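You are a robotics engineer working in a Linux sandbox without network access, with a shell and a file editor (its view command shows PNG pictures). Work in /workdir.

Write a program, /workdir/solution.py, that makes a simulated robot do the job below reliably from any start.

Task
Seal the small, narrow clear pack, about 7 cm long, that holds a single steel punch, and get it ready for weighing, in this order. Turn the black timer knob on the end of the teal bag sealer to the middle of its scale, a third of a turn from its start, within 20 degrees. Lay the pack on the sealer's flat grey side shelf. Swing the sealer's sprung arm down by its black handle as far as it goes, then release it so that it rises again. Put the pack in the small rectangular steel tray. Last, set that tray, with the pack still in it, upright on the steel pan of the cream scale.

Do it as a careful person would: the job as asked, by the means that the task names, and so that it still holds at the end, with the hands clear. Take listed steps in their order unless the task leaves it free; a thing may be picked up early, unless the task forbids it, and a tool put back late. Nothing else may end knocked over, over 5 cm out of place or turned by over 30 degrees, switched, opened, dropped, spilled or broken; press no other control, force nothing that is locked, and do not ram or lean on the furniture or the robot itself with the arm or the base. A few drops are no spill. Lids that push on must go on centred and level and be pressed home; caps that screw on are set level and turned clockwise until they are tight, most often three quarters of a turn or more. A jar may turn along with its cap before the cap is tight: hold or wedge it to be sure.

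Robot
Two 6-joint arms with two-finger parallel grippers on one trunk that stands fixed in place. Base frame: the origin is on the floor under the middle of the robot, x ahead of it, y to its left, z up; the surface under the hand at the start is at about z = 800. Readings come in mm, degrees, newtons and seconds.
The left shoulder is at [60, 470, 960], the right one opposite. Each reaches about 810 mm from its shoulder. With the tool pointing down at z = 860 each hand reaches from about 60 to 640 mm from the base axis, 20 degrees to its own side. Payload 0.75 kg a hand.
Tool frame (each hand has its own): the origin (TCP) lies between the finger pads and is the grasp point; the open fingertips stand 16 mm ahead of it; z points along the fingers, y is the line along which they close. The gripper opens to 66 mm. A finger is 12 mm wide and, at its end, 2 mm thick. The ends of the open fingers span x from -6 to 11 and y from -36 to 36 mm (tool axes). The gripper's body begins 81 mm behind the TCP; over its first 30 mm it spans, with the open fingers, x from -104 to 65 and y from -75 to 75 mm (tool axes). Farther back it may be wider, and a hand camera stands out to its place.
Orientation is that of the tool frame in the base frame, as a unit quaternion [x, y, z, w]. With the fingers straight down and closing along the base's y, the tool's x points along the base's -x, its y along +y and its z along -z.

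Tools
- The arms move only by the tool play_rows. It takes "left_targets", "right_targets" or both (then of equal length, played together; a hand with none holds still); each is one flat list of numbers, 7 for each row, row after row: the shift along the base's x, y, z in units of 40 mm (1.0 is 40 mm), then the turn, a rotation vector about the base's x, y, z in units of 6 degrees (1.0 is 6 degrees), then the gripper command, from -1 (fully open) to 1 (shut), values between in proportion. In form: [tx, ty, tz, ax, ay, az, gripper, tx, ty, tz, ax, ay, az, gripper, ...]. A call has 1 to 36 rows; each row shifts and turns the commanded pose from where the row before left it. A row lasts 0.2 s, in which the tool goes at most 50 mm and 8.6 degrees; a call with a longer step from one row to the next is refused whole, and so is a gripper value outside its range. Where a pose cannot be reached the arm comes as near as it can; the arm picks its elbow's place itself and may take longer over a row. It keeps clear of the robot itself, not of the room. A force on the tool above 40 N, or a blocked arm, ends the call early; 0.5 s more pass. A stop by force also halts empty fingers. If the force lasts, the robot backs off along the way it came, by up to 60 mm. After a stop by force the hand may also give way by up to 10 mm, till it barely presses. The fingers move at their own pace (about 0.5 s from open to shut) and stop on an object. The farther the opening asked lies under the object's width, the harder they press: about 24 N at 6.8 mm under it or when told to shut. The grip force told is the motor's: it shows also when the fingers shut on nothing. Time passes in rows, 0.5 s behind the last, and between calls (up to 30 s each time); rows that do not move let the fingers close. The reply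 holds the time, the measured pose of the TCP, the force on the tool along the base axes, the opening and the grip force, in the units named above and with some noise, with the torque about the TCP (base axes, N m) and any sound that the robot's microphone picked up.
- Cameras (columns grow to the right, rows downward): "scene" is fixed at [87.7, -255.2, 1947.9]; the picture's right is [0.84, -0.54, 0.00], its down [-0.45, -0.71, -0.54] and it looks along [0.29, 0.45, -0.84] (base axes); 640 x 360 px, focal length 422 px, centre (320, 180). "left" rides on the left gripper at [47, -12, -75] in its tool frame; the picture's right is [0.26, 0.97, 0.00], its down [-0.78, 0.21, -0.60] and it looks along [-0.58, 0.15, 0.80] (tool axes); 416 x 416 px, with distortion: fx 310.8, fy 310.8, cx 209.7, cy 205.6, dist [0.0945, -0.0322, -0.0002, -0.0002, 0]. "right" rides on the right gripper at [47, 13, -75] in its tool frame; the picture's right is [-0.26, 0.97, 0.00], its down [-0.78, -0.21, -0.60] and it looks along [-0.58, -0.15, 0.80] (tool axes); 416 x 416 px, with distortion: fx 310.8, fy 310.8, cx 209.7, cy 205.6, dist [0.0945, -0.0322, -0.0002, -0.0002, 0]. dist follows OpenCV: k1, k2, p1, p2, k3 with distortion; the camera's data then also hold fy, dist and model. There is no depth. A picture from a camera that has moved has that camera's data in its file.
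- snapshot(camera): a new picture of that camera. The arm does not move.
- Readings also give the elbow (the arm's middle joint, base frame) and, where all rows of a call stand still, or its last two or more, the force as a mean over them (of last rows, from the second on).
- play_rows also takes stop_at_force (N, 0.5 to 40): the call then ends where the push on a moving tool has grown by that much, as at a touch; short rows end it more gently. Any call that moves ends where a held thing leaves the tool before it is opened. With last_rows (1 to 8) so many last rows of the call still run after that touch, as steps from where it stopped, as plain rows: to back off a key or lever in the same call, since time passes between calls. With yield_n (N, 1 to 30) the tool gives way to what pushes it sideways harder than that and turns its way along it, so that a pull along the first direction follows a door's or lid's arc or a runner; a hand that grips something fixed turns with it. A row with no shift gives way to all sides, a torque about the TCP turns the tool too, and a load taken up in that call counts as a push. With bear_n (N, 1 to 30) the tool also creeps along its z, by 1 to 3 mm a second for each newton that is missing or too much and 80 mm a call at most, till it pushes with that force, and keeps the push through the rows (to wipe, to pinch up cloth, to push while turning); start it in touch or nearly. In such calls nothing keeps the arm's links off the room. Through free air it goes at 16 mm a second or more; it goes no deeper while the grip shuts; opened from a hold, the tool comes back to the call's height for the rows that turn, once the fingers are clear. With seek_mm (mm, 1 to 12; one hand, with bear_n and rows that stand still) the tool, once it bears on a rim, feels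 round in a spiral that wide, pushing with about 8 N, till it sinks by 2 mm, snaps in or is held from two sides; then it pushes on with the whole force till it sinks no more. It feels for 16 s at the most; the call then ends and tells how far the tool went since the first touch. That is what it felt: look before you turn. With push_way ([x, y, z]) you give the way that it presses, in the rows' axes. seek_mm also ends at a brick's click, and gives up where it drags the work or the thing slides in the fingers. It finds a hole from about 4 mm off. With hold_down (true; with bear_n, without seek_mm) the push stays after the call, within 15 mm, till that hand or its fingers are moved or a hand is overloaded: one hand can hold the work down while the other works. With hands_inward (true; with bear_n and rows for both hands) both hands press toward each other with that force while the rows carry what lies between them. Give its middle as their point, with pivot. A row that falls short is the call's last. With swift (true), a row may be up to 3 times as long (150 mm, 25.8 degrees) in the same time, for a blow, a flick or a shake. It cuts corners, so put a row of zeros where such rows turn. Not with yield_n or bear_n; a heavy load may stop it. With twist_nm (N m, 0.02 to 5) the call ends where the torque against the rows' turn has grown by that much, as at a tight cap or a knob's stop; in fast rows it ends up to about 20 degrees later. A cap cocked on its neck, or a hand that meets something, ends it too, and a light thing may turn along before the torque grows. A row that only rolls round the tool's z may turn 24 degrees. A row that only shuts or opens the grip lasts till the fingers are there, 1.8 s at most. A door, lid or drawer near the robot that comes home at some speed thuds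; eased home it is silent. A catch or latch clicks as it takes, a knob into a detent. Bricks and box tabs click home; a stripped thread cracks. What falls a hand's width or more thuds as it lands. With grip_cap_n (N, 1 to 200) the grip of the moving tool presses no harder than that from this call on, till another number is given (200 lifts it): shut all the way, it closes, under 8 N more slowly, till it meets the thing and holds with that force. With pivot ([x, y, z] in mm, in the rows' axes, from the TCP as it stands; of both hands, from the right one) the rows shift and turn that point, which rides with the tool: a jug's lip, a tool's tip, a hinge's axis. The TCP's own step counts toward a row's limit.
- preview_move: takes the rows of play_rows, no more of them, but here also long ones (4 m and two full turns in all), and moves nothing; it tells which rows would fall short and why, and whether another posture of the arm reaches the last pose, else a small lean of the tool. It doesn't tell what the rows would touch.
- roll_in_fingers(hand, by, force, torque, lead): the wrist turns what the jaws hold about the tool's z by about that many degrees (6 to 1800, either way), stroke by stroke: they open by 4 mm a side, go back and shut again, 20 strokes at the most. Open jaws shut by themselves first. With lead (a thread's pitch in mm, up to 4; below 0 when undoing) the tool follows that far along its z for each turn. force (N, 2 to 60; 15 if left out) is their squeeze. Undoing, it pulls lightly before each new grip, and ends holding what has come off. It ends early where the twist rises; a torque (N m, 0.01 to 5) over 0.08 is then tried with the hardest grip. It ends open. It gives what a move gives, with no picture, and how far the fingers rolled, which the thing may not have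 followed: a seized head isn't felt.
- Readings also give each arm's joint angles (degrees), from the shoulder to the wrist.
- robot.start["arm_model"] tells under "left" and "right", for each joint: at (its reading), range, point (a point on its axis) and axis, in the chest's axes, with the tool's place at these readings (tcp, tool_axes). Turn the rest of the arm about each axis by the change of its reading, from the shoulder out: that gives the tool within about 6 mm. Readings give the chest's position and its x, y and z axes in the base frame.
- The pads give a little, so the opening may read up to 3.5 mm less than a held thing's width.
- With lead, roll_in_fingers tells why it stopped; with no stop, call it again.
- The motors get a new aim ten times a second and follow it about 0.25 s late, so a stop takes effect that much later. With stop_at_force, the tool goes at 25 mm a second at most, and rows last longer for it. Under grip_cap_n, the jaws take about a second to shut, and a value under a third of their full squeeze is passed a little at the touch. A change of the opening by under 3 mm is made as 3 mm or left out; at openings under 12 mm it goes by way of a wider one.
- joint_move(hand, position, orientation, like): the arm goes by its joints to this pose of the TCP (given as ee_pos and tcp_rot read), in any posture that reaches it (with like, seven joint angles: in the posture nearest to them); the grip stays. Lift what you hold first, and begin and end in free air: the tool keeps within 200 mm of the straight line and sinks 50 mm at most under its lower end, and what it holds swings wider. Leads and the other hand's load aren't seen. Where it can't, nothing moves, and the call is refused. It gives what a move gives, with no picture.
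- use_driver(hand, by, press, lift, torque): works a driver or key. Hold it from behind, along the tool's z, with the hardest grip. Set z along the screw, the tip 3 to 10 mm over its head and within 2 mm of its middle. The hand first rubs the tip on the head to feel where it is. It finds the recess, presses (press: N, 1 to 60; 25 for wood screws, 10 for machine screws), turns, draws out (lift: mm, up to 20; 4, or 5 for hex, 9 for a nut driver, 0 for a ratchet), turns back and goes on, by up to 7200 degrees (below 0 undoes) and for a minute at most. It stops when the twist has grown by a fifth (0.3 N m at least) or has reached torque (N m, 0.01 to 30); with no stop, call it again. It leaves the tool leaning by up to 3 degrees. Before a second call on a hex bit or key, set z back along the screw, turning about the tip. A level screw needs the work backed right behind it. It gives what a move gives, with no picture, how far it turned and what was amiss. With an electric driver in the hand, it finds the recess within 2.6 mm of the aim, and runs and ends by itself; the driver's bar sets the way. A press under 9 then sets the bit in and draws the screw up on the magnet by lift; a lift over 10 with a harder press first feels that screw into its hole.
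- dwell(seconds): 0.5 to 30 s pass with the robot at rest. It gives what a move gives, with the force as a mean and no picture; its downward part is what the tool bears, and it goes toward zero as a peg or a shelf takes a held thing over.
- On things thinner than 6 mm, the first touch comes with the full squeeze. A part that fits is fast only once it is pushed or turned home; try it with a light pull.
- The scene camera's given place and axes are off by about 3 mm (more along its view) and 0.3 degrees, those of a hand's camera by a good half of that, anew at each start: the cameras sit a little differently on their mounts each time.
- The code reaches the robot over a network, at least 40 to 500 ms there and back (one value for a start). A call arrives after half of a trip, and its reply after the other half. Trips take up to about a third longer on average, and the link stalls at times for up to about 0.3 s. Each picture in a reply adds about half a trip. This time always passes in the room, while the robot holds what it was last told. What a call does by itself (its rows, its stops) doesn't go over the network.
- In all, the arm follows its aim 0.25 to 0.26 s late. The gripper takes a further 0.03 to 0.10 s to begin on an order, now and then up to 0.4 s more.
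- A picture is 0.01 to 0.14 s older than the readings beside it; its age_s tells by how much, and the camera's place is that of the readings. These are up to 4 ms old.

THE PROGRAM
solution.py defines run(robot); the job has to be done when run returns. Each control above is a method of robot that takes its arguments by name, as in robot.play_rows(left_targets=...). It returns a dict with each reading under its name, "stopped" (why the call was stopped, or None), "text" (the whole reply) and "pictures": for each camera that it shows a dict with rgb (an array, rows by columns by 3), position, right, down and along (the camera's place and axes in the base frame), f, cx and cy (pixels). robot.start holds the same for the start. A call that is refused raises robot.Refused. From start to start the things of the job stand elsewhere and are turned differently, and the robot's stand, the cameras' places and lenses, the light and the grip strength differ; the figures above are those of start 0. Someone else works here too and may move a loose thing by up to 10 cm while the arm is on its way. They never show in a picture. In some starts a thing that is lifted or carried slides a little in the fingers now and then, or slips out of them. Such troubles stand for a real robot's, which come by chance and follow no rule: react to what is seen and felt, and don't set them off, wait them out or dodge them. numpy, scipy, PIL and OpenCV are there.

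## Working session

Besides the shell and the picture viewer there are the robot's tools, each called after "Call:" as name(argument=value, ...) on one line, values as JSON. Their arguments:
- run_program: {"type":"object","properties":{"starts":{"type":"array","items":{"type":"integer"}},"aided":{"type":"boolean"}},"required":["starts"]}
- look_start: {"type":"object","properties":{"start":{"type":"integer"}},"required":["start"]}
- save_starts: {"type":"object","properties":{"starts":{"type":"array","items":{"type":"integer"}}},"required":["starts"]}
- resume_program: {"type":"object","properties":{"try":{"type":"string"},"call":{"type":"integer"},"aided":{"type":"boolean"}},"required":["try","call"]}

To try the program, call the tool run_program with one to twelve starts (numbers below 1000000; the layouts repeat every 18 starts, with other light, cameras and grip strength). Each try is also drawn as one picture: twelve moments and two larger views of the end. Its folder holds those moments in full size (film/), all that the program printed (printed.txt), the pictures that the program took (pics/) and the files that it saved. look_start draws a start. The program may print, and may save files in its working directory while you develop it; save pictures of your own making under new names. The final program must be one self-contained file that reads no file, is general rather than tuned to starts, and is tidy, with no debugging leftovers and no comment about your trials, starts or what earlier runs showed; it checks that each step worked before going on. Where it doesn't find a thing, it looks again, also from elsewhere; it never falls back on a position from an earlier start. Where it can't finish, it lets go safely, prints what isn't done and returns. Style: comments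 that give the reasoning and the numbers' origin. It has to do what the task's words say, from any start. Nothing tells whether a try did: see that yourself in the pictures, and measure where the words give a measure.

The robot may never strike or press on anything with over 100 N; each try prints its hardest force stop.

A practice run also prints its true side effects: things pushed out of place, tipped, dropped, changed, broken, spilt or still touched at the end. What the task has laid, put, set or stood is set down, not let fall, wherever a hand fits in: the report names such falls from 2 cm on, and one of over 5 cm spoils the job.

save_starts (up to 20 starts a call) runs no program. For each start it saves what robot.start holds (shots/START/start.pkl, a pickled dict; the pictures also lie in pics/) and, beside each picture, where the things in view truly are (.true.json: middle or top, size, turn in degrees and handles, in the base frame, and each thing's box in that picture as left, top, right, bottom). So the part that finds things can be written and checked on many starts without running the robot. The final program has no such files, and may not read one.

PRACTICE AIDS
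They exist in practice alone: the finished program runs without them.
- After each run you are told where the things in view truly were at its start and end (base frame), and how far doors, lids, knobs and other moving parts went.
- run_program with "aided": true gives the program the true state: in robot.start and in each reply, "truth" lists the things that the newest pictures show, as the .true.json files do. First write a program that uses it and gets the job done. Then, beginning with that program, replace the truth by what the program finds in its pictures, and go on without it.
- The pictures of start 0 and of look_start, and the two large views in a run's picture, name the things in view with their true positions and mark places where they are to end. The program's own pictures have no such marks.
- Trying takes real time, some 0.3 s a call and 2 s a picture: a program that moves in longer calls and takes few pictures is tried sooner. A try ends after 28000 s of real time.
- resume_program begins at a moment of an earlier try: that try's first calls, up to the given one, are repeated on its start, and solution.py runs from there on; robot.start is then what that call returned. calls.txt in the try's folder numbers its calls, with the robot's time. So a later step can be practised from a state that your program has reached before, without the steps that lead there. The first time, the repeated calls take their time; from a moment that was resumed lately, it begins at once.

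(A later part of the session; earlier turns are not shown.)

View /workdir/pics/p0.png

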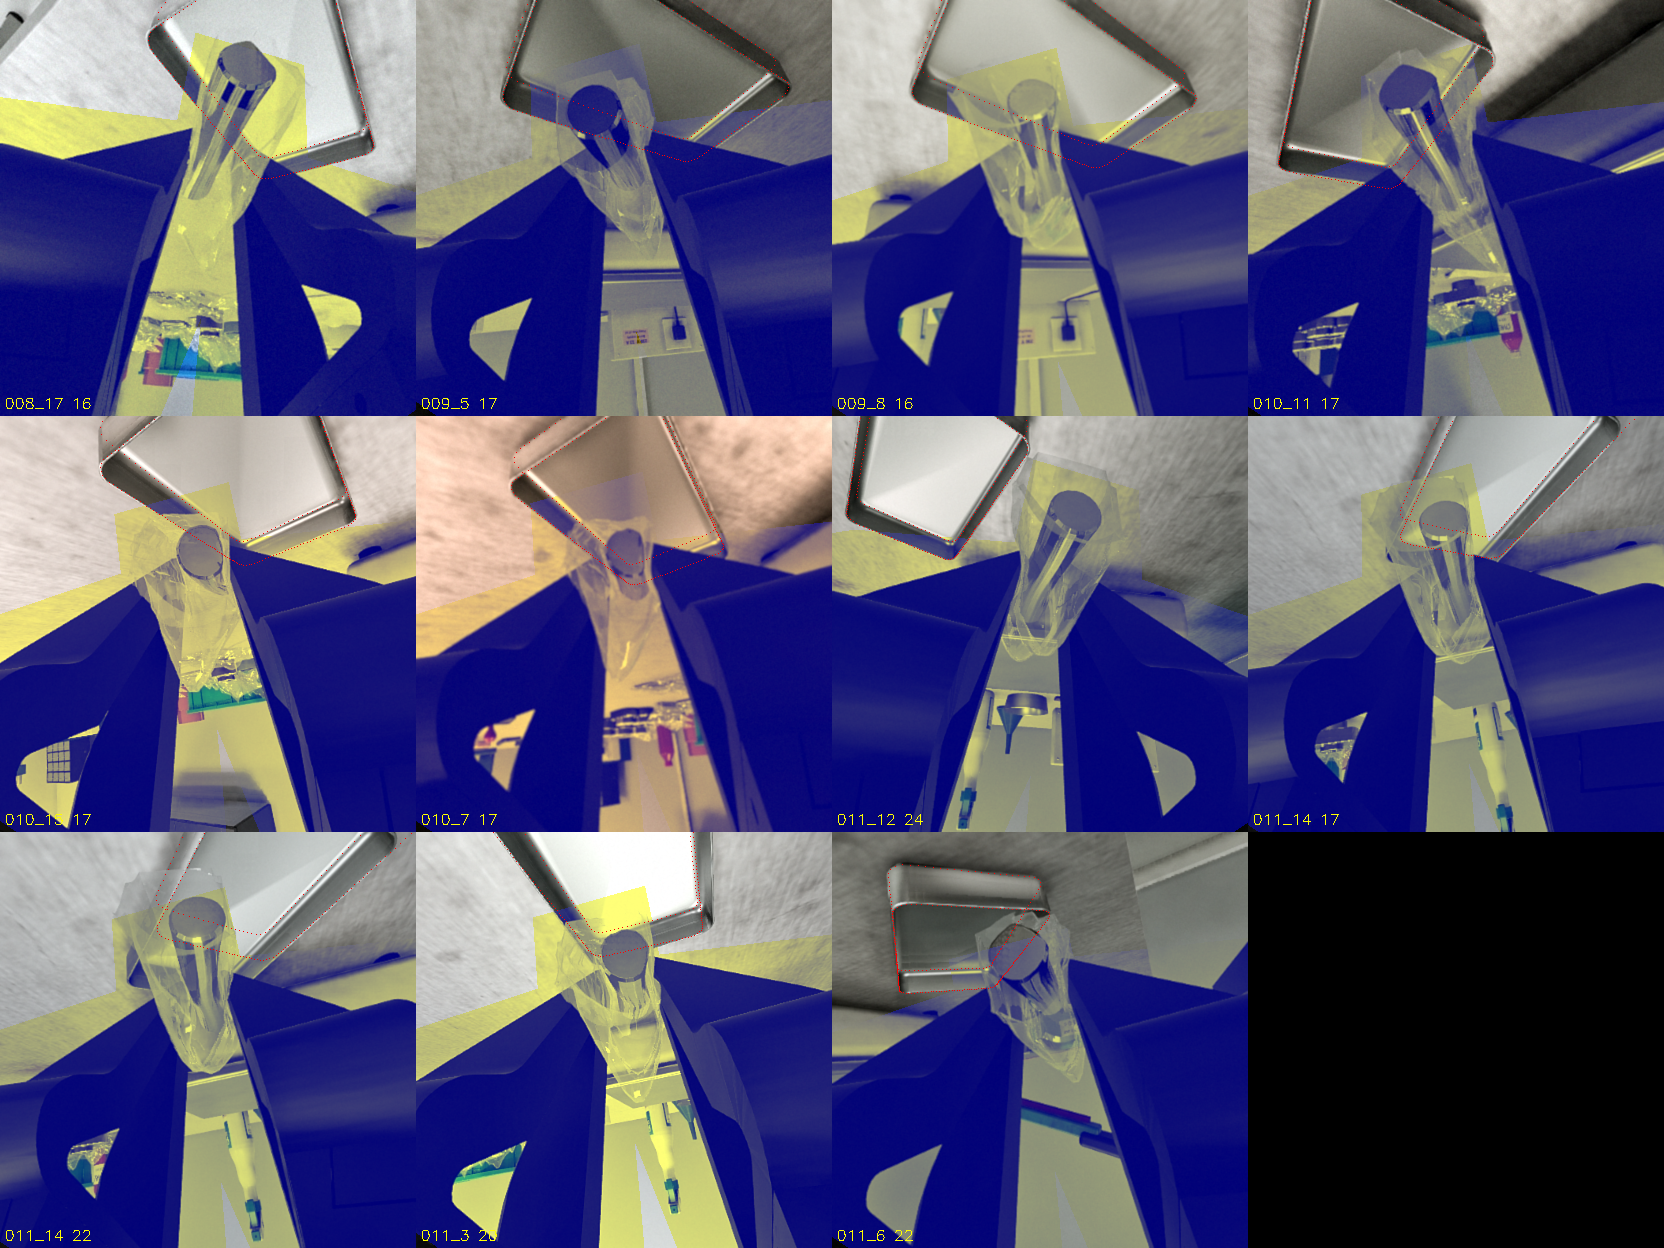

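```bash
cd /workdir; wc -l src/*.py dev/*.py; cat src/a_head.py src/b_arm_model.py
```

```text
   194 src/a_head.py
   144 src/b_arm_model.py
   226 src/c_view.py
   251 src/d_finders.py
   244 src/e_planning.py
   162 src/f_arm.py
   458 src/g_job.py
    72 dev/aided.py
    22 dev/ba.py
    10 dev/data.py
    27 dev/e1.py
    38 dev/e2.py
    28 dev/geo.py
    26 dev/kin.py
    24 dev/lag.py
    70 dev/lib0.py
    13 dev/mont.py
    12 dev/plot.py
    14 dev/prep.py
     7 dev/show.py
    60 dev/spy.py
    16 dev/t.py
    15 dev/tdial.py
    12 dev/tpack.py
    30 dev/tplan.py
    25 dev/tscene.py
    13 dev/tsurvey.py
    13 dev/ttray.py
    31 dev/util.py
  2257 total
"""Seal a pack that holds a steel punch and get it ready for weighing.

The steps: set the sealer's timer, lay the pack on the sealer's shelf, swing the
sealer's arm down and let it rise, put the pack in the tray, set the tray on the scale.

The scene camera gives a rough map (good to about a centimetre). A hand reads its own
tilt up to 6 degrees wrong, so each thing is found again with that hand's camera from
close by, where the tilt matters little, and heights are found by touch. Most of the work
lies near the end of both arms' reach, so hand and lean are chosen by a search over
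grips, with a model of the arms and of the things on the bench.

Units are mm, degrees and newtons; places are in the base frame unless said otherwise.
"""
import copy
import itertools

import cv2
import numpy as np
from scipy import ndimage
from scipy.optimize import minimize
from scipy.sparse.csgraph import dijkstra
from scipy.spatial.transform import Rotation

X, Y, Z = np.eye(3)
HANDS = ("left", "right")


class Trouble(Exception):
    """A step cannot be done as things stand."""


# ---------------------------------------------------------------------------- geometry

def turn(axis, degrees):
    """Rotation matrix (or a stack of them) about an axis."""
    return Rotation.from_rotvec(np.multiply.outer(np.radians(degrees), axis)).as_matrix()


def turn_vector(matrix):
    """Rotation vector of a matrix, in degrees."""
    return np.degrees(Rotation.from_matrix(matrix).as_rotvec())


def bearing(vector):
    return np.degrees(np.arctan2(vector[..., 1], vector[..., 0]))


def wrap(degrees, period=360.0):
    return (degrees + period / 2) % period - period / 2


def ring(radius, degrees):
    return radius * np.stack([np.cos(np.radians(degrees)), np.sin(np.radians(degrees))], axis=-1)


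def grid(*axes):
    return np.array(list(itertools.product(*axes)), float)


class Frame:
    """A rigid pose, or a stack of them: an origin and a matrix whose columns are the axes."""

    def __init__(self, origin, axes=np.eye(3)):
        origin, axes = np.array(origin, float), np.array(axes, float)
        stack = np.broadcast_shapes(origin.shape[:-1], axes.shape[:-2])
        self.origin, self.axes = np.broadcast_to(origin, stack + (3,)), np.broadcast_to(axes, stack + (3, 3))

    @classmethod
    def flat(cls, origin, yaw):
        return cls(origin, turn(Z, yaw))

    @classmethod
    def join(cls, frames):
        return cls(np.vstack([f.origin for f in frames]), np.vstack([f.axes.reshape(-1, 3, 3) for f in frames]))

    @property
    def yaw(self):
        return bearing(self.axes[..., 0])

    def __call__(self, points):
        """From this frame's coordinates to the outer ones."""
        return np.einsum("...ij,...j->...i", self.axes, np.asarray(points, float)) + self.origin

    def local(self, points):
        return (np.asarray(points, float) - self.origin) @ self.axes

    def inverse(self):
        return Frame(self.local(np.zeros(3)), self.axes.T)

    def __mul__(self, inner):
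        return Frame(self(inner.origin), self.axes @ inner.axes)

    def __add__(self, shift):
        return Frame(self.origin + shift, self.axes)

    def __getitem__(self, index):
        return Frame(self.origin[index], self.axes[index])

    def __len__(self):
        return len(self.origin)

    def turned(self, matrix, centre):
        return Frame(centre + matrix @ (self.origin - centre), matrix @ self.axes)

    def line_to(self, other, mm, degrees):
        """The poses of a straight move to another pose, in steps of at most that size."""
        shift, spin = other.origin - self.origin, turn_vector(other.axes @ self.axes.T)
        steps = int(max(np.linalg.norm(shift) / mm, np.linalg.norm(spin) / degrees)) + 1
        shares = np.arange(1, steps + 1) / steps
        return Frame(self.origin + np.outer(shares, shift), turn(spin, shares) @ self.axes)

    def through(self, corners, mm, degrees):
        return Frame.join([a.line_to(b, mm, degrees) for a, b in zip([self, *corners], corners)])

    def distance(self, other):
        return np.linalg.norm(other.origin - self.origin)

    def angle(self, other):
        return np.linalg.norm(turn_vector(other.axes @ self.axes.T))


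class Box:
    """A box given by two opposite corners in a frame."""

    def __init__(self, frame, low, high):
        self.frame, self.low, self.high = frame, np.array(low, float), np.array(high, float)

    def corners(self, margin=0.0):
        return self.frame(grid(*zip(self.low - margin, self.high + margin)))

    def distance(self, points):
        """Signed distance of points from the box's skin."""
        local = self.frame.local(points)
        out = np.maximum(self.low - local, local - self.high)
        return np.linalg.norm(np.maximum(out, 0), axis=-1) + np.minimum(out.max(axis=-1), 0)


def tool_axes(yaw, pitch=0.0, roll=0.0):
    """Fingers down, then leant forward by pitch, sideways by roll, and turned to face yaw."""
    return turn(Z, yaw) @ turn(X, roll) @ turn(-Y, pitch) @ np.diag([-1.0, 1.0, -1.0])


# ------------------------------------------------------------------- the things' shapes
# Sizes were measured in rectified camera pictures. Each thing's frame stands on its support.

BENCH_Z = 800.0
WORK_MIDDLE, WORK_RADIUS = np.array([450.0, 0.0, BENCH_Z]), 400.0  # all of the bench that the hands reach between them

# The sealer's frame lies under the middle of its knob, with x along the body.
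KNOB = np.array([0.0, 0.0, 33.0])
KNOB_RADIUS, KNOB_FACE_X, PANEL_X = 10.5, -7.0, 8.0
LABEL_HALF_WIDTH, LABEL_LOW, LABEL_HIGH = 35.5, 10.7, 67.2
HINGE = np.array([379.0, 0.0, 97.0])
HANDLE_TOP = np.array([68.0, 0.0, 248.0])  # the middle of the handle's upper face, arm raised
LEVER_SWING = 22.0
SHELF_Z = 75.0

# The scale's frame lies under the middle of its pan, with x towards its keys.
PAN_HALF = np.array([94.0, 105.0])
PAN_Z = 70.0

# The tray's and the pack's frames lie under their middles, with x along their length.
TRAY_HALF = np.array([62.5, 37.5])
TRAY_RIM, TRAY_FLOOR, TRAY_CORNER = 20.0, 4.0, 9.0
PUNCH_LENGTH, PUNCH_RADIUS, PUNCH_HEIGHT = 58.0, 6.0, 7.0


def sealer_parts(sealer, swing=0.0):
    """The sealer as named boxes, from the lowest up, with its arm swung down by so much."""
    lever = sealer * Frame(HINGE, turn(Y, LEVER_SWING - swing))
    return {
        "knob": Box(sealer, [-8, -11, 22], [8, 11, 44]),
        "body": Box(sealer, [9, -40, 9], [408, 40, 72]),
        "near leg": Box(sealer, [103, -163, 0], [119, -147, 72]),
        "far leg": Box(sealer, [259, -163, 0], [275, -147, 72]),
        "shelf": Box(sealer, [99, -164, 72], [279, -18, SHELF_Z]),
        "jaw": Box(sealer, [59, -17, 71], [319, 17, 76]),
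        "hinge": Box(sealer, [356, -30, 71], [398, 30, 110]),
        "lever": Box(lever, [-305, -16, -11], [16, 16, 10]),
        "handle": Box(lever, [-383, -22, 0], [-305, 22, 22]),
    }


def scale_box(scale):
    return Box(scale, [-96, -106, 0], [152, 106, PAN_Z])


def tray_box(tray):
    return Box(tray, [*-TRAY_HALF, 0], [*TRAY_HALF, TRAY_RIM])


def pack_box(pack):
    # The film stands up to 39 mm high once the fingers have rolled the pack on its edge.
    return Box(pack, [-38, -20, 0], [38, 20, 39])


# ------------------------------------------------------------------- a model of the arms
# Lengths and limits are those of robot.start["arm_model"]. The left arm's upright joints read
# with the other sign; here all angles have the right arm's sense.

SHOULDERS = {"left": np.array([60.0, 470.0, 960.0]), "right": np.array([60.0, -470.0, 960.0])}
JOINT_SIGNS = {"left": np.array([-1, 1, 1, -1, 1, -1]), "right": np.ones(6)}
UPPER_ARM, FOREARM, HAND = np.array([60.0, 0.0, 300.0]), 300.0, 200.0
JOINT_LOW = np.array([-175, -104, 2, -175, -105, -175])
JOINT_HIGH = np.array([175, 70, 178, 175, 126, 175])
REACH = 598.0  # shoulder to wrist: 606 at full stretch, less what it takes to make up for sag
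WIDE_OPEN = 66.0

# The hand as balls (x, y, z, radius) in the tool frame. A finger's y counts from its pad.
FINGER_BALLS = np.array([(s * x, y, z, r) for s in (-1, 1)
                         for x, y, z, r in ((4, 0, 13, 3), (8, 4, -4, 6), (12, 8, -25, 9))])
HAND_BALLS = np.array([(x, y, -60, 17) for x in (-15, 15) for y in (-42, -14, 14, 42)]  # the fingers' roots
                      + [(0, y, -92, 24) for y in (-54, -18, 18, 54)]  # their rail
                      + [(53, y, -85, 14) for y in (-13, 13)]  # the hand's camera, either hand
                      + [(-80, 0, -124, 33), (-45, 0, -124, 25)]  # the box on the hand's back
                      + [(0, 0, z, 39) for z in (-130, -165, -200)], float)  # motor and wrist

FURNITURE = {"bench": Box(Frame([0, 0, 0]), [-999, -1999, 0], [1999, 1999, BENCH_Z]),
             "deck": Box(Frame([0, 0, 0]), [-300, -600, 790], [180, 600, 833]),
             "pole": Box(Frame([0, 0, 0]), [-100, -40, 0], [-20, 40, 2000])}


def forward(hand, joints):
    """The elbow's place and the tool's pose for these joint angles."""
    q = np.transpose(joints)
    upper = turn(Z, q[0]) @ turn(Y, q[1])
    fore = upper @ turn(Y, q[2])
    elbow = SHOULDERS[hand] + upper @ UPPER_ARM
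    axes = fore @ turn(Z, q[3]) @ turn(Y, q[4]) @ turn(Z, q[5])
    return elbow, Frame(elbow + FOREARM * fore[..., 2] + HAND * axes[..., 2], axes)


def unease(room, plenty):
    """A cost that is 0 with plenty of room, rises to 1 as the room runs out, and is then infinite."""
    return np.where(room > 0, np.clip(1 - room / plenty, 0, 1) ** 2, np.inf)


def postures(hand, tools):
    """Joint angles for a stack of tool poses and how awkward they are; index 0 or 1 is the wrist's side."""
    wrist = tools([0, 0, -HAND]) - SHOULDERS[hand]
    span, upper = np.linalg.norm(wrist, axis=1), np.linalg.norm(UPPER_ARM)
    bend = np.arccos(np.clip((span ** 2 - upper ** 2 - FOREARM ** 2) / (2 * upper * FOREARM), -1, 1))
    lean = np.arccos(wrist[:, 2] / span) - np.arctan2(FOREARM * np.sin(bend), upper + FOREARM * np.cos(bend))
    crook = np.arctan2(UPPER_ARM[0], UPPER_ARM[2])
    arm = [bearing(wrist), np.degrees(lean - crook), np.degrees(bend + crook)]
    rest = (turn(Z, arm[0]) @ turn(Y, arm[1] + arm[2])).swapaxes(1, 2) @ tools.axes
    joints = np.array([np.stack(arm + [bearing(side * rest[:, :, 2]),
                                       side * np.degrees(np.arccos(rest[:, 2, 2].clip(-1, 1))),
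                                       bearing(side * rest[:, 2] * [-1, 1, 0])], axis=1) for side in (1, -1)])
    spare = np.minimum(joints - JOINT_LOW, JOINT_HIGH - joints).min(axis=2)
    # A straight wrist is singular: there a small move of the tool spins the forearm.
    return joints, 2 * unease(REACH - span, 30) + unease(spare - 4, 20) + unease(np.abs(joints[..., 4]) - 10, 20)


def leading(hand, joints, lead):
    """The commands that take an arm through postures, when the command now leads the first of them by lead.

    A joint stays put while its command is within a band of friction, which gravity shifts and widens.
    So a joint that turns back needs its command moved across the band first: 2.7 degrees or 25 mm at
    the outstretched shoulder. The bands are taken a little narrower than measured, so as not to overshoot.
    """
    elbow, tools = forward(hand, joints)
    masses = (elbow + tools([0, 0, -HAND]) + tools([0, 0, -120])) / 3 - SHOULDERS[hand]
    arm = (masses[:, :2] * ring(1.0, joints[:, 0])).sum(axis=1)[:, None]  # of gravity about the shoulder
    middle = np.array([0, 0, -0.35, 0, 0, 0]) - arm * [0, 0.00375, 0, 0, 0, 0]
    half = np.array([0.15, 0.45, 0.4, 0.25, 0.25, 0.25]) + arm * [0, 0.0016, 0, 0, 0, 0]
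    # A lead beyond the band is a load or a push. It is kept for a small correction, not for a new move.
    most = 5 if np.abs(joints[-1] - joints[0]).max() < 3 else 1
    places = [np.clip((lead - middle[0]) / half[0], -most, most)]
    for step in np.diff(joints, axis=0):
        places.append(np.clip(places[-1] + 12 * step, np.minimum(places[-1], -1), np.maximum(places[-1], 1)))
    return (joints + middle + half * places)[1:]


def arm_balls(hand, joints, opening, load=()):
    """Centres (ball, posture, 3) and radii of balls that fill an arm, and how many of the first are fingers or load."""
    elbow, tools = forward(hand, joints)
    finger = FINGER_BALLS + [0, opening / 2, 0, 0]
    tips = np.vstack([finger, finger * [1, -1, 1, 1], np.reshape(load, (-1, 4))])
    balls = np.vstack([tips, HAND_BALLS])
    # A hand that is 3.5 degrees off its reading is 6 percent of the way from its tips off its place.
    radii = balls[:, 3] + 0.06 * np.linalg.norm(balls[:, :3], axis=1)
    wrist, shares = tools([0, 0, -HAND]), np.linspace(1 / 6, 1, 6)[:, None, None]
    centres = np.vstack([tools(balls[:, None, :3]), wrist + shares * (elbow - wrist),
                         elbow + shares[:4] * (SHOULDERS[hand] - elbow)])
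    return centres, np.r_[radii, np.full(10, 45.0)], len(tips)


def clearance(hand, joints, opening, boxes, touching=(), load=()):
    """The least gap between arm and boxes for each of a stack of postures.

    The fingers, and the balls of a load (tool frame), may touch the boxes named in touching.
    """
    centres, radii, tips = arm_balls(hand, joints, opening, load)
    return np.min([(box.distance(centres) - radii[:, None])[tips * (name in touching):].min(axis=0)
                   for name, box in boxes.items()], axis=0)


def follow(hand, joints, path):
    """The postures along a finely stepped path of the tool, or None where the arm cannot follow it."""
    both, awkward = postures(hand, path)
    side = int(joints[4] < 0)
    if not np.isfinite(awkward[side]).all() or np.abs(np.diff(np.vstack([joints, both[side]]), axis=0)).max() > 40:
        return None
    return both[side]


def between(start, end, degrees):
    return np.linspace(start, end, int(np.abs(end - start).max() / degrees) + 2)


def route(hand, start, end, opening, boxes):
    """Postures that lead from one to another through free air, joined by straight moves of the joints."""
    ends = np.array([start, end])
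    need = min(25.0, clearance(hand, ends, opening, boxes).min() - 2)

    def free(a, b):
        return clearance(hand, between(a, b, 3), opening, boxes).min() > need

    if free(start, end):
        return [end]
    # Try by way of postures with the arm lifted or drawn in, and with the wrist as at either end.
    nodes = [start, end] + [np.r_[a[:3] + (0, -lift, bend), b[3:]].clip(JOINT_LOW + 5, JOINT_HIGH - 5)
                            for a in ends for b in ends
                            for lift, bend in ((10, 0), (25, 0), (45, 25), (15, -35), (30, -60))]
    length = np.array([[np.linalg.norm((a - b) * [3, 3, 2, 1, 1, 0.5]) + 20 for a in nodes] for b in nodes])
    while True:  # take the shortest way and strike out its blocked legs until it has none
        total, before = dijkstra(length, indices=0, return_predecessors=True)
        if np.isinf(total[1]):
            raise Trouble(f"the {hand} arm has no free way")
        way = [1]
        while way[0]:
            way.insert(0, before[way[0]])
        blocked = [leg for leg in zip(way, way[1:]) if not free(nodes[leg[0]], nodes[leg[1]])]
        if not blocked:
            return [nodes[i] for i in way[1:]]
        for a, b in blocked:
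            length[a, b] = length[b, a] = np.inf
```

```bash
cd /workdir; cat src/g_job.py | head -420
```

```text
# ------------------------------------------------------------------------------ the job

PARKED = np.array([0.0, -19, 91, 0, 108, 0])  # well above the sealer's handle, and beside the work
INWARD = {"left": np.array([-1, 0, 0, 0, 0, 0]), "right": np.array([1, 0, 0, 0, 0, 0])}  # swings an arm to the middle
ATTEMPTS = 5


class Job:
    """What is known of the things on the bench, and the steps that are done with them."""

    def __init__(self, robot):
        self.robot = robot
        self.arms = {hand: Arm(robot, hand) for hand in HANDS}
        self.poses = {}  # by name: where each thing was last seen or set down
        self.filled = False  # whether the last close look at the tray showed the pack in it

    def boxes(self, *without):
        boxes = dict(FURNITURE, **(sealer_parts(self.poses["sealer"]) if "sealer" in self.poses else {}))
        for name, shape in (("scale", scale_box), ("tray", tray_box), ("pack", pack_box)):
            if name in self.poses:
                boxes[name] = shape(self.poses[name])
        return {name: box for name, box in boxes.items() if name not in without}

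    def park(self, *but):
        for arm in self.arms.values():
            if arm not in but and np.abs(arm.joints - PARKED).max() > 6:
                arm.go(PARKED, self.boxes())

    def arm(self, hand):
        """The arm that is to work next, with the other one out of its way."""
        self.park(self.arms[hand])
        return self.arms[hand]

    # ---- looking from afar

    def scene(self):
        view = View(self.robot.snapshot(camera="scene")["pictures"]["scene"])
        for arm in self.arms.values():
            centres, radii, _ = arm_balls(arm.hand, arm.joints[None], arm.width, arm.load)
            view.hide_balls(centres[:, 0], radii + 10)
        view.hide(FURNITURE["deck"].corners(10))
        return view

    def views(self):
        """Pictures of the bench: the scene camera's, the same with the arms swung out, then the hands' from above."""
        if any(arm.cargo for arm in self.arms.values()):
            yield self.scene()
            return
        self.park()
        yield self.scene()
        for hand, arm in self.arms.items():
            arm.go(PARKED - 40 * INWARD[hand], self.boxes())
        yield self.scene()
        for swing, hand in itertools.product((45, 10), HANDS):
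            arm = self.arm(hand)
            arm.open(WIDE_OPEN)
            arm.go(PARKED + swing * INWARD[hand], self.boxes())
            yield arm.view()

    def is_borne(self, pose):
        """Whether a thing seen on the bench's level is clear of sealer and scale, and one seen higher on shelf or pan."""
        boxes, spot = self.boxes(), [*pose.origin[:2], BENCH_Z + PAN_Z]
        if pose.origin[2] < BENCH_Z + PAN_Z / 2:
            return min(boxes[name].distance(spot) for name in ("body", "shelf", "scale")) > 8
        on_pan = (np.abs(self.poses["scale"].local(spot)[:2]) < PAN_HALF - 15).all()  # and well away from the keys
        return on_pan or boxes["shelf"].distance(spot) < 5

    def spot(self, cargo, view):
        """Poses that a picture from afar suggests for a loose thing, the likeliest first."""
        sealer, view = self.poses["sealer"], copy.deepcopy(view)
        boxes = self.boxes(*FURNITURE, "pack", cargo.name)

        def find(centre, radius):  # the least ratings are 0.8 of the poorest that the thing itself gets
            if cargo is PACK:
                return [(rating / 0.55, pose) for rating, pose in find_packs(view, centre, radius)]
            return [(rating / 0.4, pose) for rating, pose in find_trays(view, centre, radius, np.arange(0, 180, 4), 2.5)]

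        def likelihood(rating, pose):
            # The sealer stands in the bench's front left corner, so what shows beyond that is most likely the floor.
            x, y, _ = sealer.local(pose.origin)
            near = cargo.name in self.poses and pose.distance(self.poses[cargo.name]) < 120
            return rating * (0.5 if x < -65 or y > 90 else 1) * (1.3 if near else 1)

        if "tray" in boxes:
            view.hide(boxes["tray"].corners(5))
        found = find(sealer([189, -91, SHELF_Z]), 90) + find(self.poses["scale"](PAN_Z * Z), 100)
        for box in boxes.values():
            view.hide(box.corners(5))
        found += find(WORK_MIDDLE, WORK_RADIUS)
        return [pose for rating, pose in sorted(found, key=lambda pair: -likelihood(*pair))
                if rating > 1 and self.is_borne(pose)]

    def survey(self):
        """Map the bench. The close looks will confirm the loose things, or search further for them."""
        finders = {"sealer": find_sealer,
                   "scale": lambda view: find_scale(view, self.poses["sealer"]),
                   "tray": lambda view: next(iter(self.spot(TRAY, view)), None)}
        for view in self.views():
            for name, finder in list(finders.items()):  # each needs those before it
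                pose = finder(view)
                if pose is None:
                    break
                self.poses[name] = pose
                del finders[name]
            if not finders:
                packs = [] if self.filled else self.spot(PACK, view)
                if packs:
                    self.poses["pack"] = packs[0]
                return
        raise Trouble(f"the {next(iter(finders))} is not to be seen")

    def guesses(self, cargo):
        """Poses at which to look for a loose thing from close by: the last known one, then those of new pictures."""
        tried = []

        def untried(poses):
            fresh = [pose for pose in poses if all(pose.distance(other) > 25 for other in tried)][:2]
            tried.extend(fresh)
            return fresh

        if cargo.name in self.poses:
            yield from untried([self.poses[cargo.name]])
        for view in self.views():
            yield from untried(self.spot(cargo, view))
            if cargo is PACK:  # from afar it cannot be told from the tray's glints
                yield from untried([self.poses["tray"] + TRAY_FLOOR * Z])

    # ---- looking from close by

    def aim_camera(self, arm, points, distance, like):
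        """A picture of points from about so far beyond the fingertips, with the hand facing as like does."""
        facing = bearing(like.axes[:, 1]) - 90
        if arm.cargo:  # it must stay level
            turns = np.array([0, -20, 20, -45, 45])
            axes = Choices(Frame([0, 0, 0], turn(Z, turns) @ like.axes), np.abs(turns) / 40)
        else:  # from steeply above, a wrong height misleads least
            turns, pitch = grid((0, -20, 20, -45, 45, -90, 90, 180), (5, 20, 35, 45)).T
            axes = Choices(Frame([0, 0, 0], tool_axes(facing + turns, pitch)),
                           np.abs(turns) / 40 + np.abs(pitch - 20) / 30 + np.abs(pitch - lean(like)) / 60)
            arm.open(WIDE_OPEN)
        boxes = self.boxes(arm.cargo and arm.cargo.name)
        for tool, joints in arm.vantages(points, axes, distance, boxes):
            if not arm.cargo:
                arm.go(joints, boxes)
                return arm.view()
            corners = plan_way(arm.hand, arm.joints, tool, arm.width, boxes, arm.load)
            if corners:
                arm.follow(corners)
                return arm.view()
        raise Trouble(f"the {arm.hand} hand cannot get a view")

    def note_tray(self, view):
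        """Whether a close picture shows the tray about where it should be. If so, note its pose and what is in it."""
        expected = self.poses["tray"]
        seen = find_tray_close(view, expected, 50, 24)
        if seen is None:
            return False
        self.poses["tray"] = Frame.flat([*seen.pose.origin[:2], expected.origin[2]], seen.pose.yaw)
        inside = find_pack_in_tray(seen)
        self.filled = inside is not None
        if self.filled:
            self.poses["pack"] = self.poses["tray"] * inside
        return True

    def watch_tray(self, arm, like):
        return self.note_tray(self.aim_camera(arm, self.poses["tray"](grid((-70, 0, 70), (-45, 45), (20,))), 80, like))

    def watch_pack(self, arm, like):
        """Whether a close look shows the pack about where it should be. If so, note its pose."""
        expected = self.poses["pack"]
        view = self.aim_camera(arm, expected(grid((-45, 0, 45), (-25, 25), (8,))), 60, like)
        self.filled = False
        if expected.distance(self.poses["tray"]) < 120 and self.note_tray(view) and self.filled:
            return True
        for rating, pose in find_packs_close(view, expected, 50, 40):
            if rating > PACK_SEEN and self.is_borne(pose):
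                self.poses["pack"] = pose
                return True
        return False

    # ---- carrying

    def plan(self, cargo, goals, hands=HANDS, like=None):
        def extra(tools):
            costs = np.zeros(len(tools))
            if like is not None:  # a grip like the one that the hand has looked from
                costs += np.linalg.norm(turn_vector(tools.axes @ like.axes.T), axis=1) / 90
            if cargo is TRAY and self.filled:  # the wall that leaves the inner finger most room
                costs += 2 * np.clip(1 - pack_box(self.poses["pack"]).distance(tools([0, 0, 14])) / 20, 0, 2) ** 2
            return costs

        return plan_taking(cargo, self.poses[cargo.name], goals, self.boxes("pack", cargo.name), hands, extra)

    def plan_with_stop(self, cargo, goals):
        """A plan for the goals or, where no one grip will do for that, for a stop on the way."""
        boxes = self.boxes("pack", cargo.name)
        return self.plan(cargo, goals) or self.plan(
            cargo, with_onward_costs(cargo, bench_goals(self.poses["sealer"], cargo, boxes), goals, boxes))

    def seek(self, cargo, goals):
        """Find a loose thing, see it from close by with the hand that is to take it, and return that hand's plan."""
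        watch = self.watch_pack if cargo is PACK else self.watch_tray
        for self.poses[cargo.name] in self.guesses(cargo):
            for _ in range(3):
                believed, first = self.poses[cargo.name], self.plan_with_stop(cargo, goals)
                if first is None or not watch(self.arm(first.hand), first.tool):
                    break
                # A look holds for a grip close to it only, since the hand's error changes with its posture.
                plan = self.plan(cargo, first.goals, [first.hand], first.tool)
                if plan and plan.tool.angle(first.tool) < 50 and self.poses[cargo.name].distance(believed) < 35:
                    return plan
        raise Trouble(f"the {cargo.name} is not to be found where a hand can take it")

    def punch_offset(self, arm):
        """How the lowered fingers must shift to grip the punch by its middle; zero if they need not or cannot tell."""
        view, yaw = arm.view(), bearing(arm.pose.axes[:, 1]) - 90
        level = arm.pose(grid((-6, 6), (-arm.width / 2, arm.width / 2), (16,)))[:, 2].min()
        between = Frame.flat([*arm.pose(8 * Z)[:2], level], yaw + wrap(self.poses["pack"].yaw - yaw, 180))
        (along, across), rating = find_punch_end(view, between)
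        # Gripped off its middle the punch swings down and out; sideways the shutting fingers centre it themselves.
        if rating > 0.33 and (abs(along) > 7 or abs(across) > 14):
            return between.axes @ [along, across, 0]
        return np.zeros(3)

    def take(self, plan):
        """Grip a thing as planned and lift it. Returns the arm."""
        arm, cargo, tool = self.arms[plan.hand], plan.cargo, plan.tool
        level = self.poses[cargo.name].origin[2] + cargo.floor
        arm.go(plan.joints, self.boxes(*{"pack"} & {cargo.name}))
        arm.open(42 if cargo is PACK and self.filled else cargo.opening)  # no more fits between the tray's walls
        arm.reach(tool + HOVER * Z, 3)
        early = arm.lower(tool, level)
        for _ in range(2 * (cargo is PACK)):
            offset = self.punch_offset(arm)
            if not offset.any():
                break
            tool = Frame([*(arm.pose.origin + offset)[:2], tool.origin[2]], tool.axes)
            self.poses["pack"] += offset
            arm.play(arm.pose + 22 * Z, mm=8)
            arm.reach(tool + (28 + early) * Z, 3)
            early = arm.lower(tool, level)
        if early > 13:
            raise Trouble(f"a finger came down on something beside the {cargo.name}")
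        if abs(tool.axes[2, 1]) > 0.25:  # jaws that lie aslant only get right down once they are nearly shut
            arm.shut(cargo.force)
            arm.open(cargo.release)
            arm.lower(tool, level)
        arm.shut(cargo.force)
        if not arm.holds(cargo):
            raise Trouble(f"the fingers missed the {cargo.name}")
        arm.cargo, arm.grip = cargo, plan.grip
        self.filled &= cargo is TRAY
        arm.reach(tool + (HOVER + early) * Z, 6, mm=10)
        return arm

    def put(self, arm, goals):
        """Carry what an arm holds to the best of the goals, set it down and lift the hand off."""
        cargo = arm.cargo
        placing = plan_placing(arm.hand, arm.joints, cargo, arm.grip, goals, self.boxes("pack", cargo.name))
        if placing is None:
            raise Trouble(f"there is no way to carry the {cargo.name}")
        goal, corners = placing
        arm.follow(corners)
        arm.reach(corners[-1], 3)
        arm.lower(goal * arm.grip, goal.origin[2] + cargo.floor)
        if self.filled:
            self.poses["pack"] = goal * self.poses["tray"].inverse() * self.poses["pack"]
        self.poses[cargo.name] = goal
        arm.open(cargo.release)
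        arm.reach(arm.pose + (HOVER + 10) * Z, 8, mm=10)

    def pick_up(self, plan, goals):
        """Lift a thing with a grip that serves for the goals, by way of a stop if the plan has one."""
        for _ in range(3):
            if plan.goals is goals:
                return self.take(plan)
            self.put(self.take(plan), plan.goals)
            plan = self.seek(plan.cargo, goals)
        raise Trouble(f"no grip brings the {plan.cargo.name} to its place")

    # ---- the steps

    @staticmethod
    def read_dial(arm, sealer):
        """The sealer's pose as this hand reads it, and the pointer's angle from straight up."""
        for _ in range(3):
            seen, pointer = find_dial(arm.view(), sealer)
            if seen.support > WELL_FITTED and pointer is not None:
                return seen.pose, pointer
            arm.reach(arm.pose * Frame(-20 * Z), 5)
        raise Trouble("the timer's dial is not to be seen")

    def set_timer(self):
        hand, side, pitch, middle = plan_knob(self.poses["sealer"], self.boxes())
        arm = self.arm(hand)

        def tool(sealer, twist, back):
            return knob_tool(sealer, pitch, middle + twist, back)

        arm.open(WIDE_OPEN)
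        arm.go(postures(hand, Frame.join([tool(self.poses["sealer"], 0, 70)]))[0][side, 0], self.boxes())
        sealer, pointer = self.read_dial(arm, self.poses["sealer"])
        for _ in range(7):
            if abs(pointer) < 7:  # the middle of the scale is straight up; the pointer is read to about 5 degrees
                arm.reach(tool(sealer, 0, 70), 10)
                self.survey()
                return
            # The hand's error changes by up to 16 mm over a stroke, so it looks at the knob from both ends of it.
            stroke, ends = np.clip(-pointer, -62, 62), []
            for twist in (stroke / 2, -stroke / 2):
                arm.reach(tool(sealer, twist, 32), 3)
                sealer, _ = self.read_dial(arm, sealer)
                ends.append(sealer.origin)
            arm.open(44)
            for back, within in ((14, 2.5), (0, 1.5)):
                arm.reach(tool(sealer, -stroke / 2, back), within, mm=8)
            arm.shut(20)
            if abs(arm.width - 2 * KNOB_RADIUS) < 6:
                # The fingers have centred the hand on the knob; the turn goes on from there.
                held = sealer + (arm.pose.origin - tool(sealer, -stroke / 2, 0).origin)
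                arm.play(*[tool(held + share * (ends[0] - ends[1]), (share - 0.5) * stroke, 0)
                           for share in np.linspace(0.1, 1, 10)], degrees=4)
            arm.open(44)
            arm.reach(arm.pose * Frame(-32 * Z), 8, mm=10)
            arm.open(WIDE_OPEN)
            sealer, pointer = self.read_dial(arm, sealer)
        raise Trouble("the knob does not come to the middle")

    def is_shelved(self):
        """Whether the pack, as last seen, has its middle on the shelf and 10 mm or more from the shelf's rim."""
        x, y, z = self.poses["sealer"].local(self.poses["pack"].origin)
        return 109 < x < 269 and -140 < y < -28 and z > SHELF_Z / 2

    def lay_on_shelf(self):
        goals = with_onward_costs(PACK, shelf_goals(self.poses["sealer"]), tray_goals(self.poses["tray"]), self.boxes("pack"), 6)
        arm = self.pick_up(self.seek(PACK, goals), goals)
        self.put(arm, goals)
        if not (self.watch_pack(arm, arm.pose) and self.is_shelved()):
            raise Trouble("the pack does not lie on the shelf")

    def swing_lever(self):
        hand, joints, axes = plan_lever(self.poses["sealer"], self.boxes())
        arm = self.arm(hand)
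        arm.open(WIDE_OPEN)
        arm.go(joints, self.boxes())
        sealer = find_handle(arm.view(), self.poses["sealer"])
        arm.shut(10)

        def arc(start, end):
            return [handle_tool(sealer, axes, swing) for swing in np.linspace(start, end, 6)[1:]]

        arm.reach(handle_tool(sealer, axes, -5), 2)
        arm.play(*arc(-5, 8), *arc(8, 19), mm=8)
        bottom = handle_tool(sealer, axes, LEVER_SWING).origin[2]
        pressed = arm.press_down(bottom - 20, 7)  # a clear 7 mm of staying behind tells the stop from the spring
        depth = arm.pose.origin[2] - bottom
        arm.play(*arc(LEVER_SWING, 0), mm=10)  # going up with it keeps it from springing
        arm.reach(handle_tool(sealer, axes, -9), 8)
        if pressed is None or depth > 12:
            raise Trouble("the sealer's arm did not go down to its stop")

    def seal(self):
        if not self.is_shelved():
            self.lay_on_shelf()
        self.swing_lever()
        view = next(self.views())
        teal = view.teal()
        risen, *lowered = (sealer_match(view, teal, self.poses["sealer"], swing)[0] for swing in (0, 11, LEVER_SWING))
        if risen < max(lowered):
            raise Trouble("the sealer's arm has not risen")
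        self.seek(PACK, tray_goals(self.poses["tray"]))
        if not self.is_shelved():
            raise Trouble("the pack has not stayed on the shelf")

    def fill_tray(self):
        goals = tray_goals(self.poses["tray"])
        plan = self.seek(PACK, goals)
        if not self.filled:
            arm = self.pick_up(plan, goals)
            for self.poses["tray"] in self.guesses(TRAY):
                placing = plan_placing(arm.hand, arm.joints, PACK, arm.grip, tray_goals(self.poses["tray"]), self.boxes("pack"))
                if placing and self.watch_tray(arm, placing[0] * arm.grip):
                    break
            else:
                raise Trouble("the tray is not to be found with the pack in hand")
            self.put(arm, tray_goals(self.poses["tray"]))
        self.seek(TRAY, pan_goals(self.poses["scale"]))
        if not self.filled:
            raise Trouble("the pack does not lie in the tray")

    def weigh(self):
        if not self.filled:
            self.fill_tray()
        goals = pan_goals(self.poses["scale"])
        plan = self.seek(TRAY, goals)
        if not self.filled:
            raise Trouble("the pack is no longer in the tray")
        arm = self.pick_up(plan, goals)
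        self.put(arm, goals)
        if not (self.watch_tray(arm, arm.pose) and self.filled):
            raise Trouble("the tray is not seen on the pan with the pack in it")
        self.survey()  # one picture shows tray and pan together, free of the hand's error
        outline = self.poses["scale"].local(self.poses["tray"](tray_outline(0, 0)))
        if (np.abs(outline[:, :2]) > PAN_HALF + 5).any():
            raise Trouble("the tray does not stand wholly on the pan")

    # ---- when a step goes wrong

    def put_back(self, arm):
        """Set what an arm holds down where it was taken from."""
        if arm.cargo:
            self.put(arm, Choices(Frame.join([self.poses[arm.cargo.name]]), [0]))

    @staticmethod
    def set_down(arm):
        """Set what an arm holds down on whatever is below it."""
        if arm.cargo:
            arm.press_down(BENCH_Z - 10, 3.5)
```

```bash
cd /workdir; cat src/g_job.py | tail -n +421
```

```text
    def back_off(self, arm):
        if arm.opening < arm.width - 1:  # the fingers are stopped on something
            arm.open(min(arm.width + 18, WIDE_OPEN))
        if clearance(arm.hand, arm.joints[None], arm.width, self.boxes())[0] < 25:
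            arm.reach(arm.pose * Frame(-25 * Z) + 30 * Z, 10, mm=10)

    def works(self, action, *arguments):
        """Do something; if it goes wrong, print why."""
        try:
            action(*arguments)
        except (Trouble, self.robot.Refused) as trouble:
            print(f"{action.__name__}: {trouble}")
            return False
        return True

    def do(self, step):
        """Try a step until it works. After each failure let go safely and map the bench anew."""
        for _ in range(ATTEMPTS):
            if self.works(step):
                return True
            for arm, action in itertools.product(self.arms.values(), (self.put_back, self.set_down, self.back_off)):
                self.works(action, arm)
            self.works(self.survey)
        return False


def run(robot):
    job = Job(robot)
    steps = {"find the things": job.survey,
             "set the timer": job.set_timer,
             "lay the pack on the shelf": job.lay_on_shelf,
             "swing the sealer's arm down and up": job.seal,
             "put the pack in the tray": job.fill_tray,
             "set the tray on the scale": job.weigh}
    left = list(itertools.dropwhile(lambda words: job.do(steps[words]), steps))
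    job.works(job.park)
    print("Not done: " + "; ".join(left) if left else "All done.")
```

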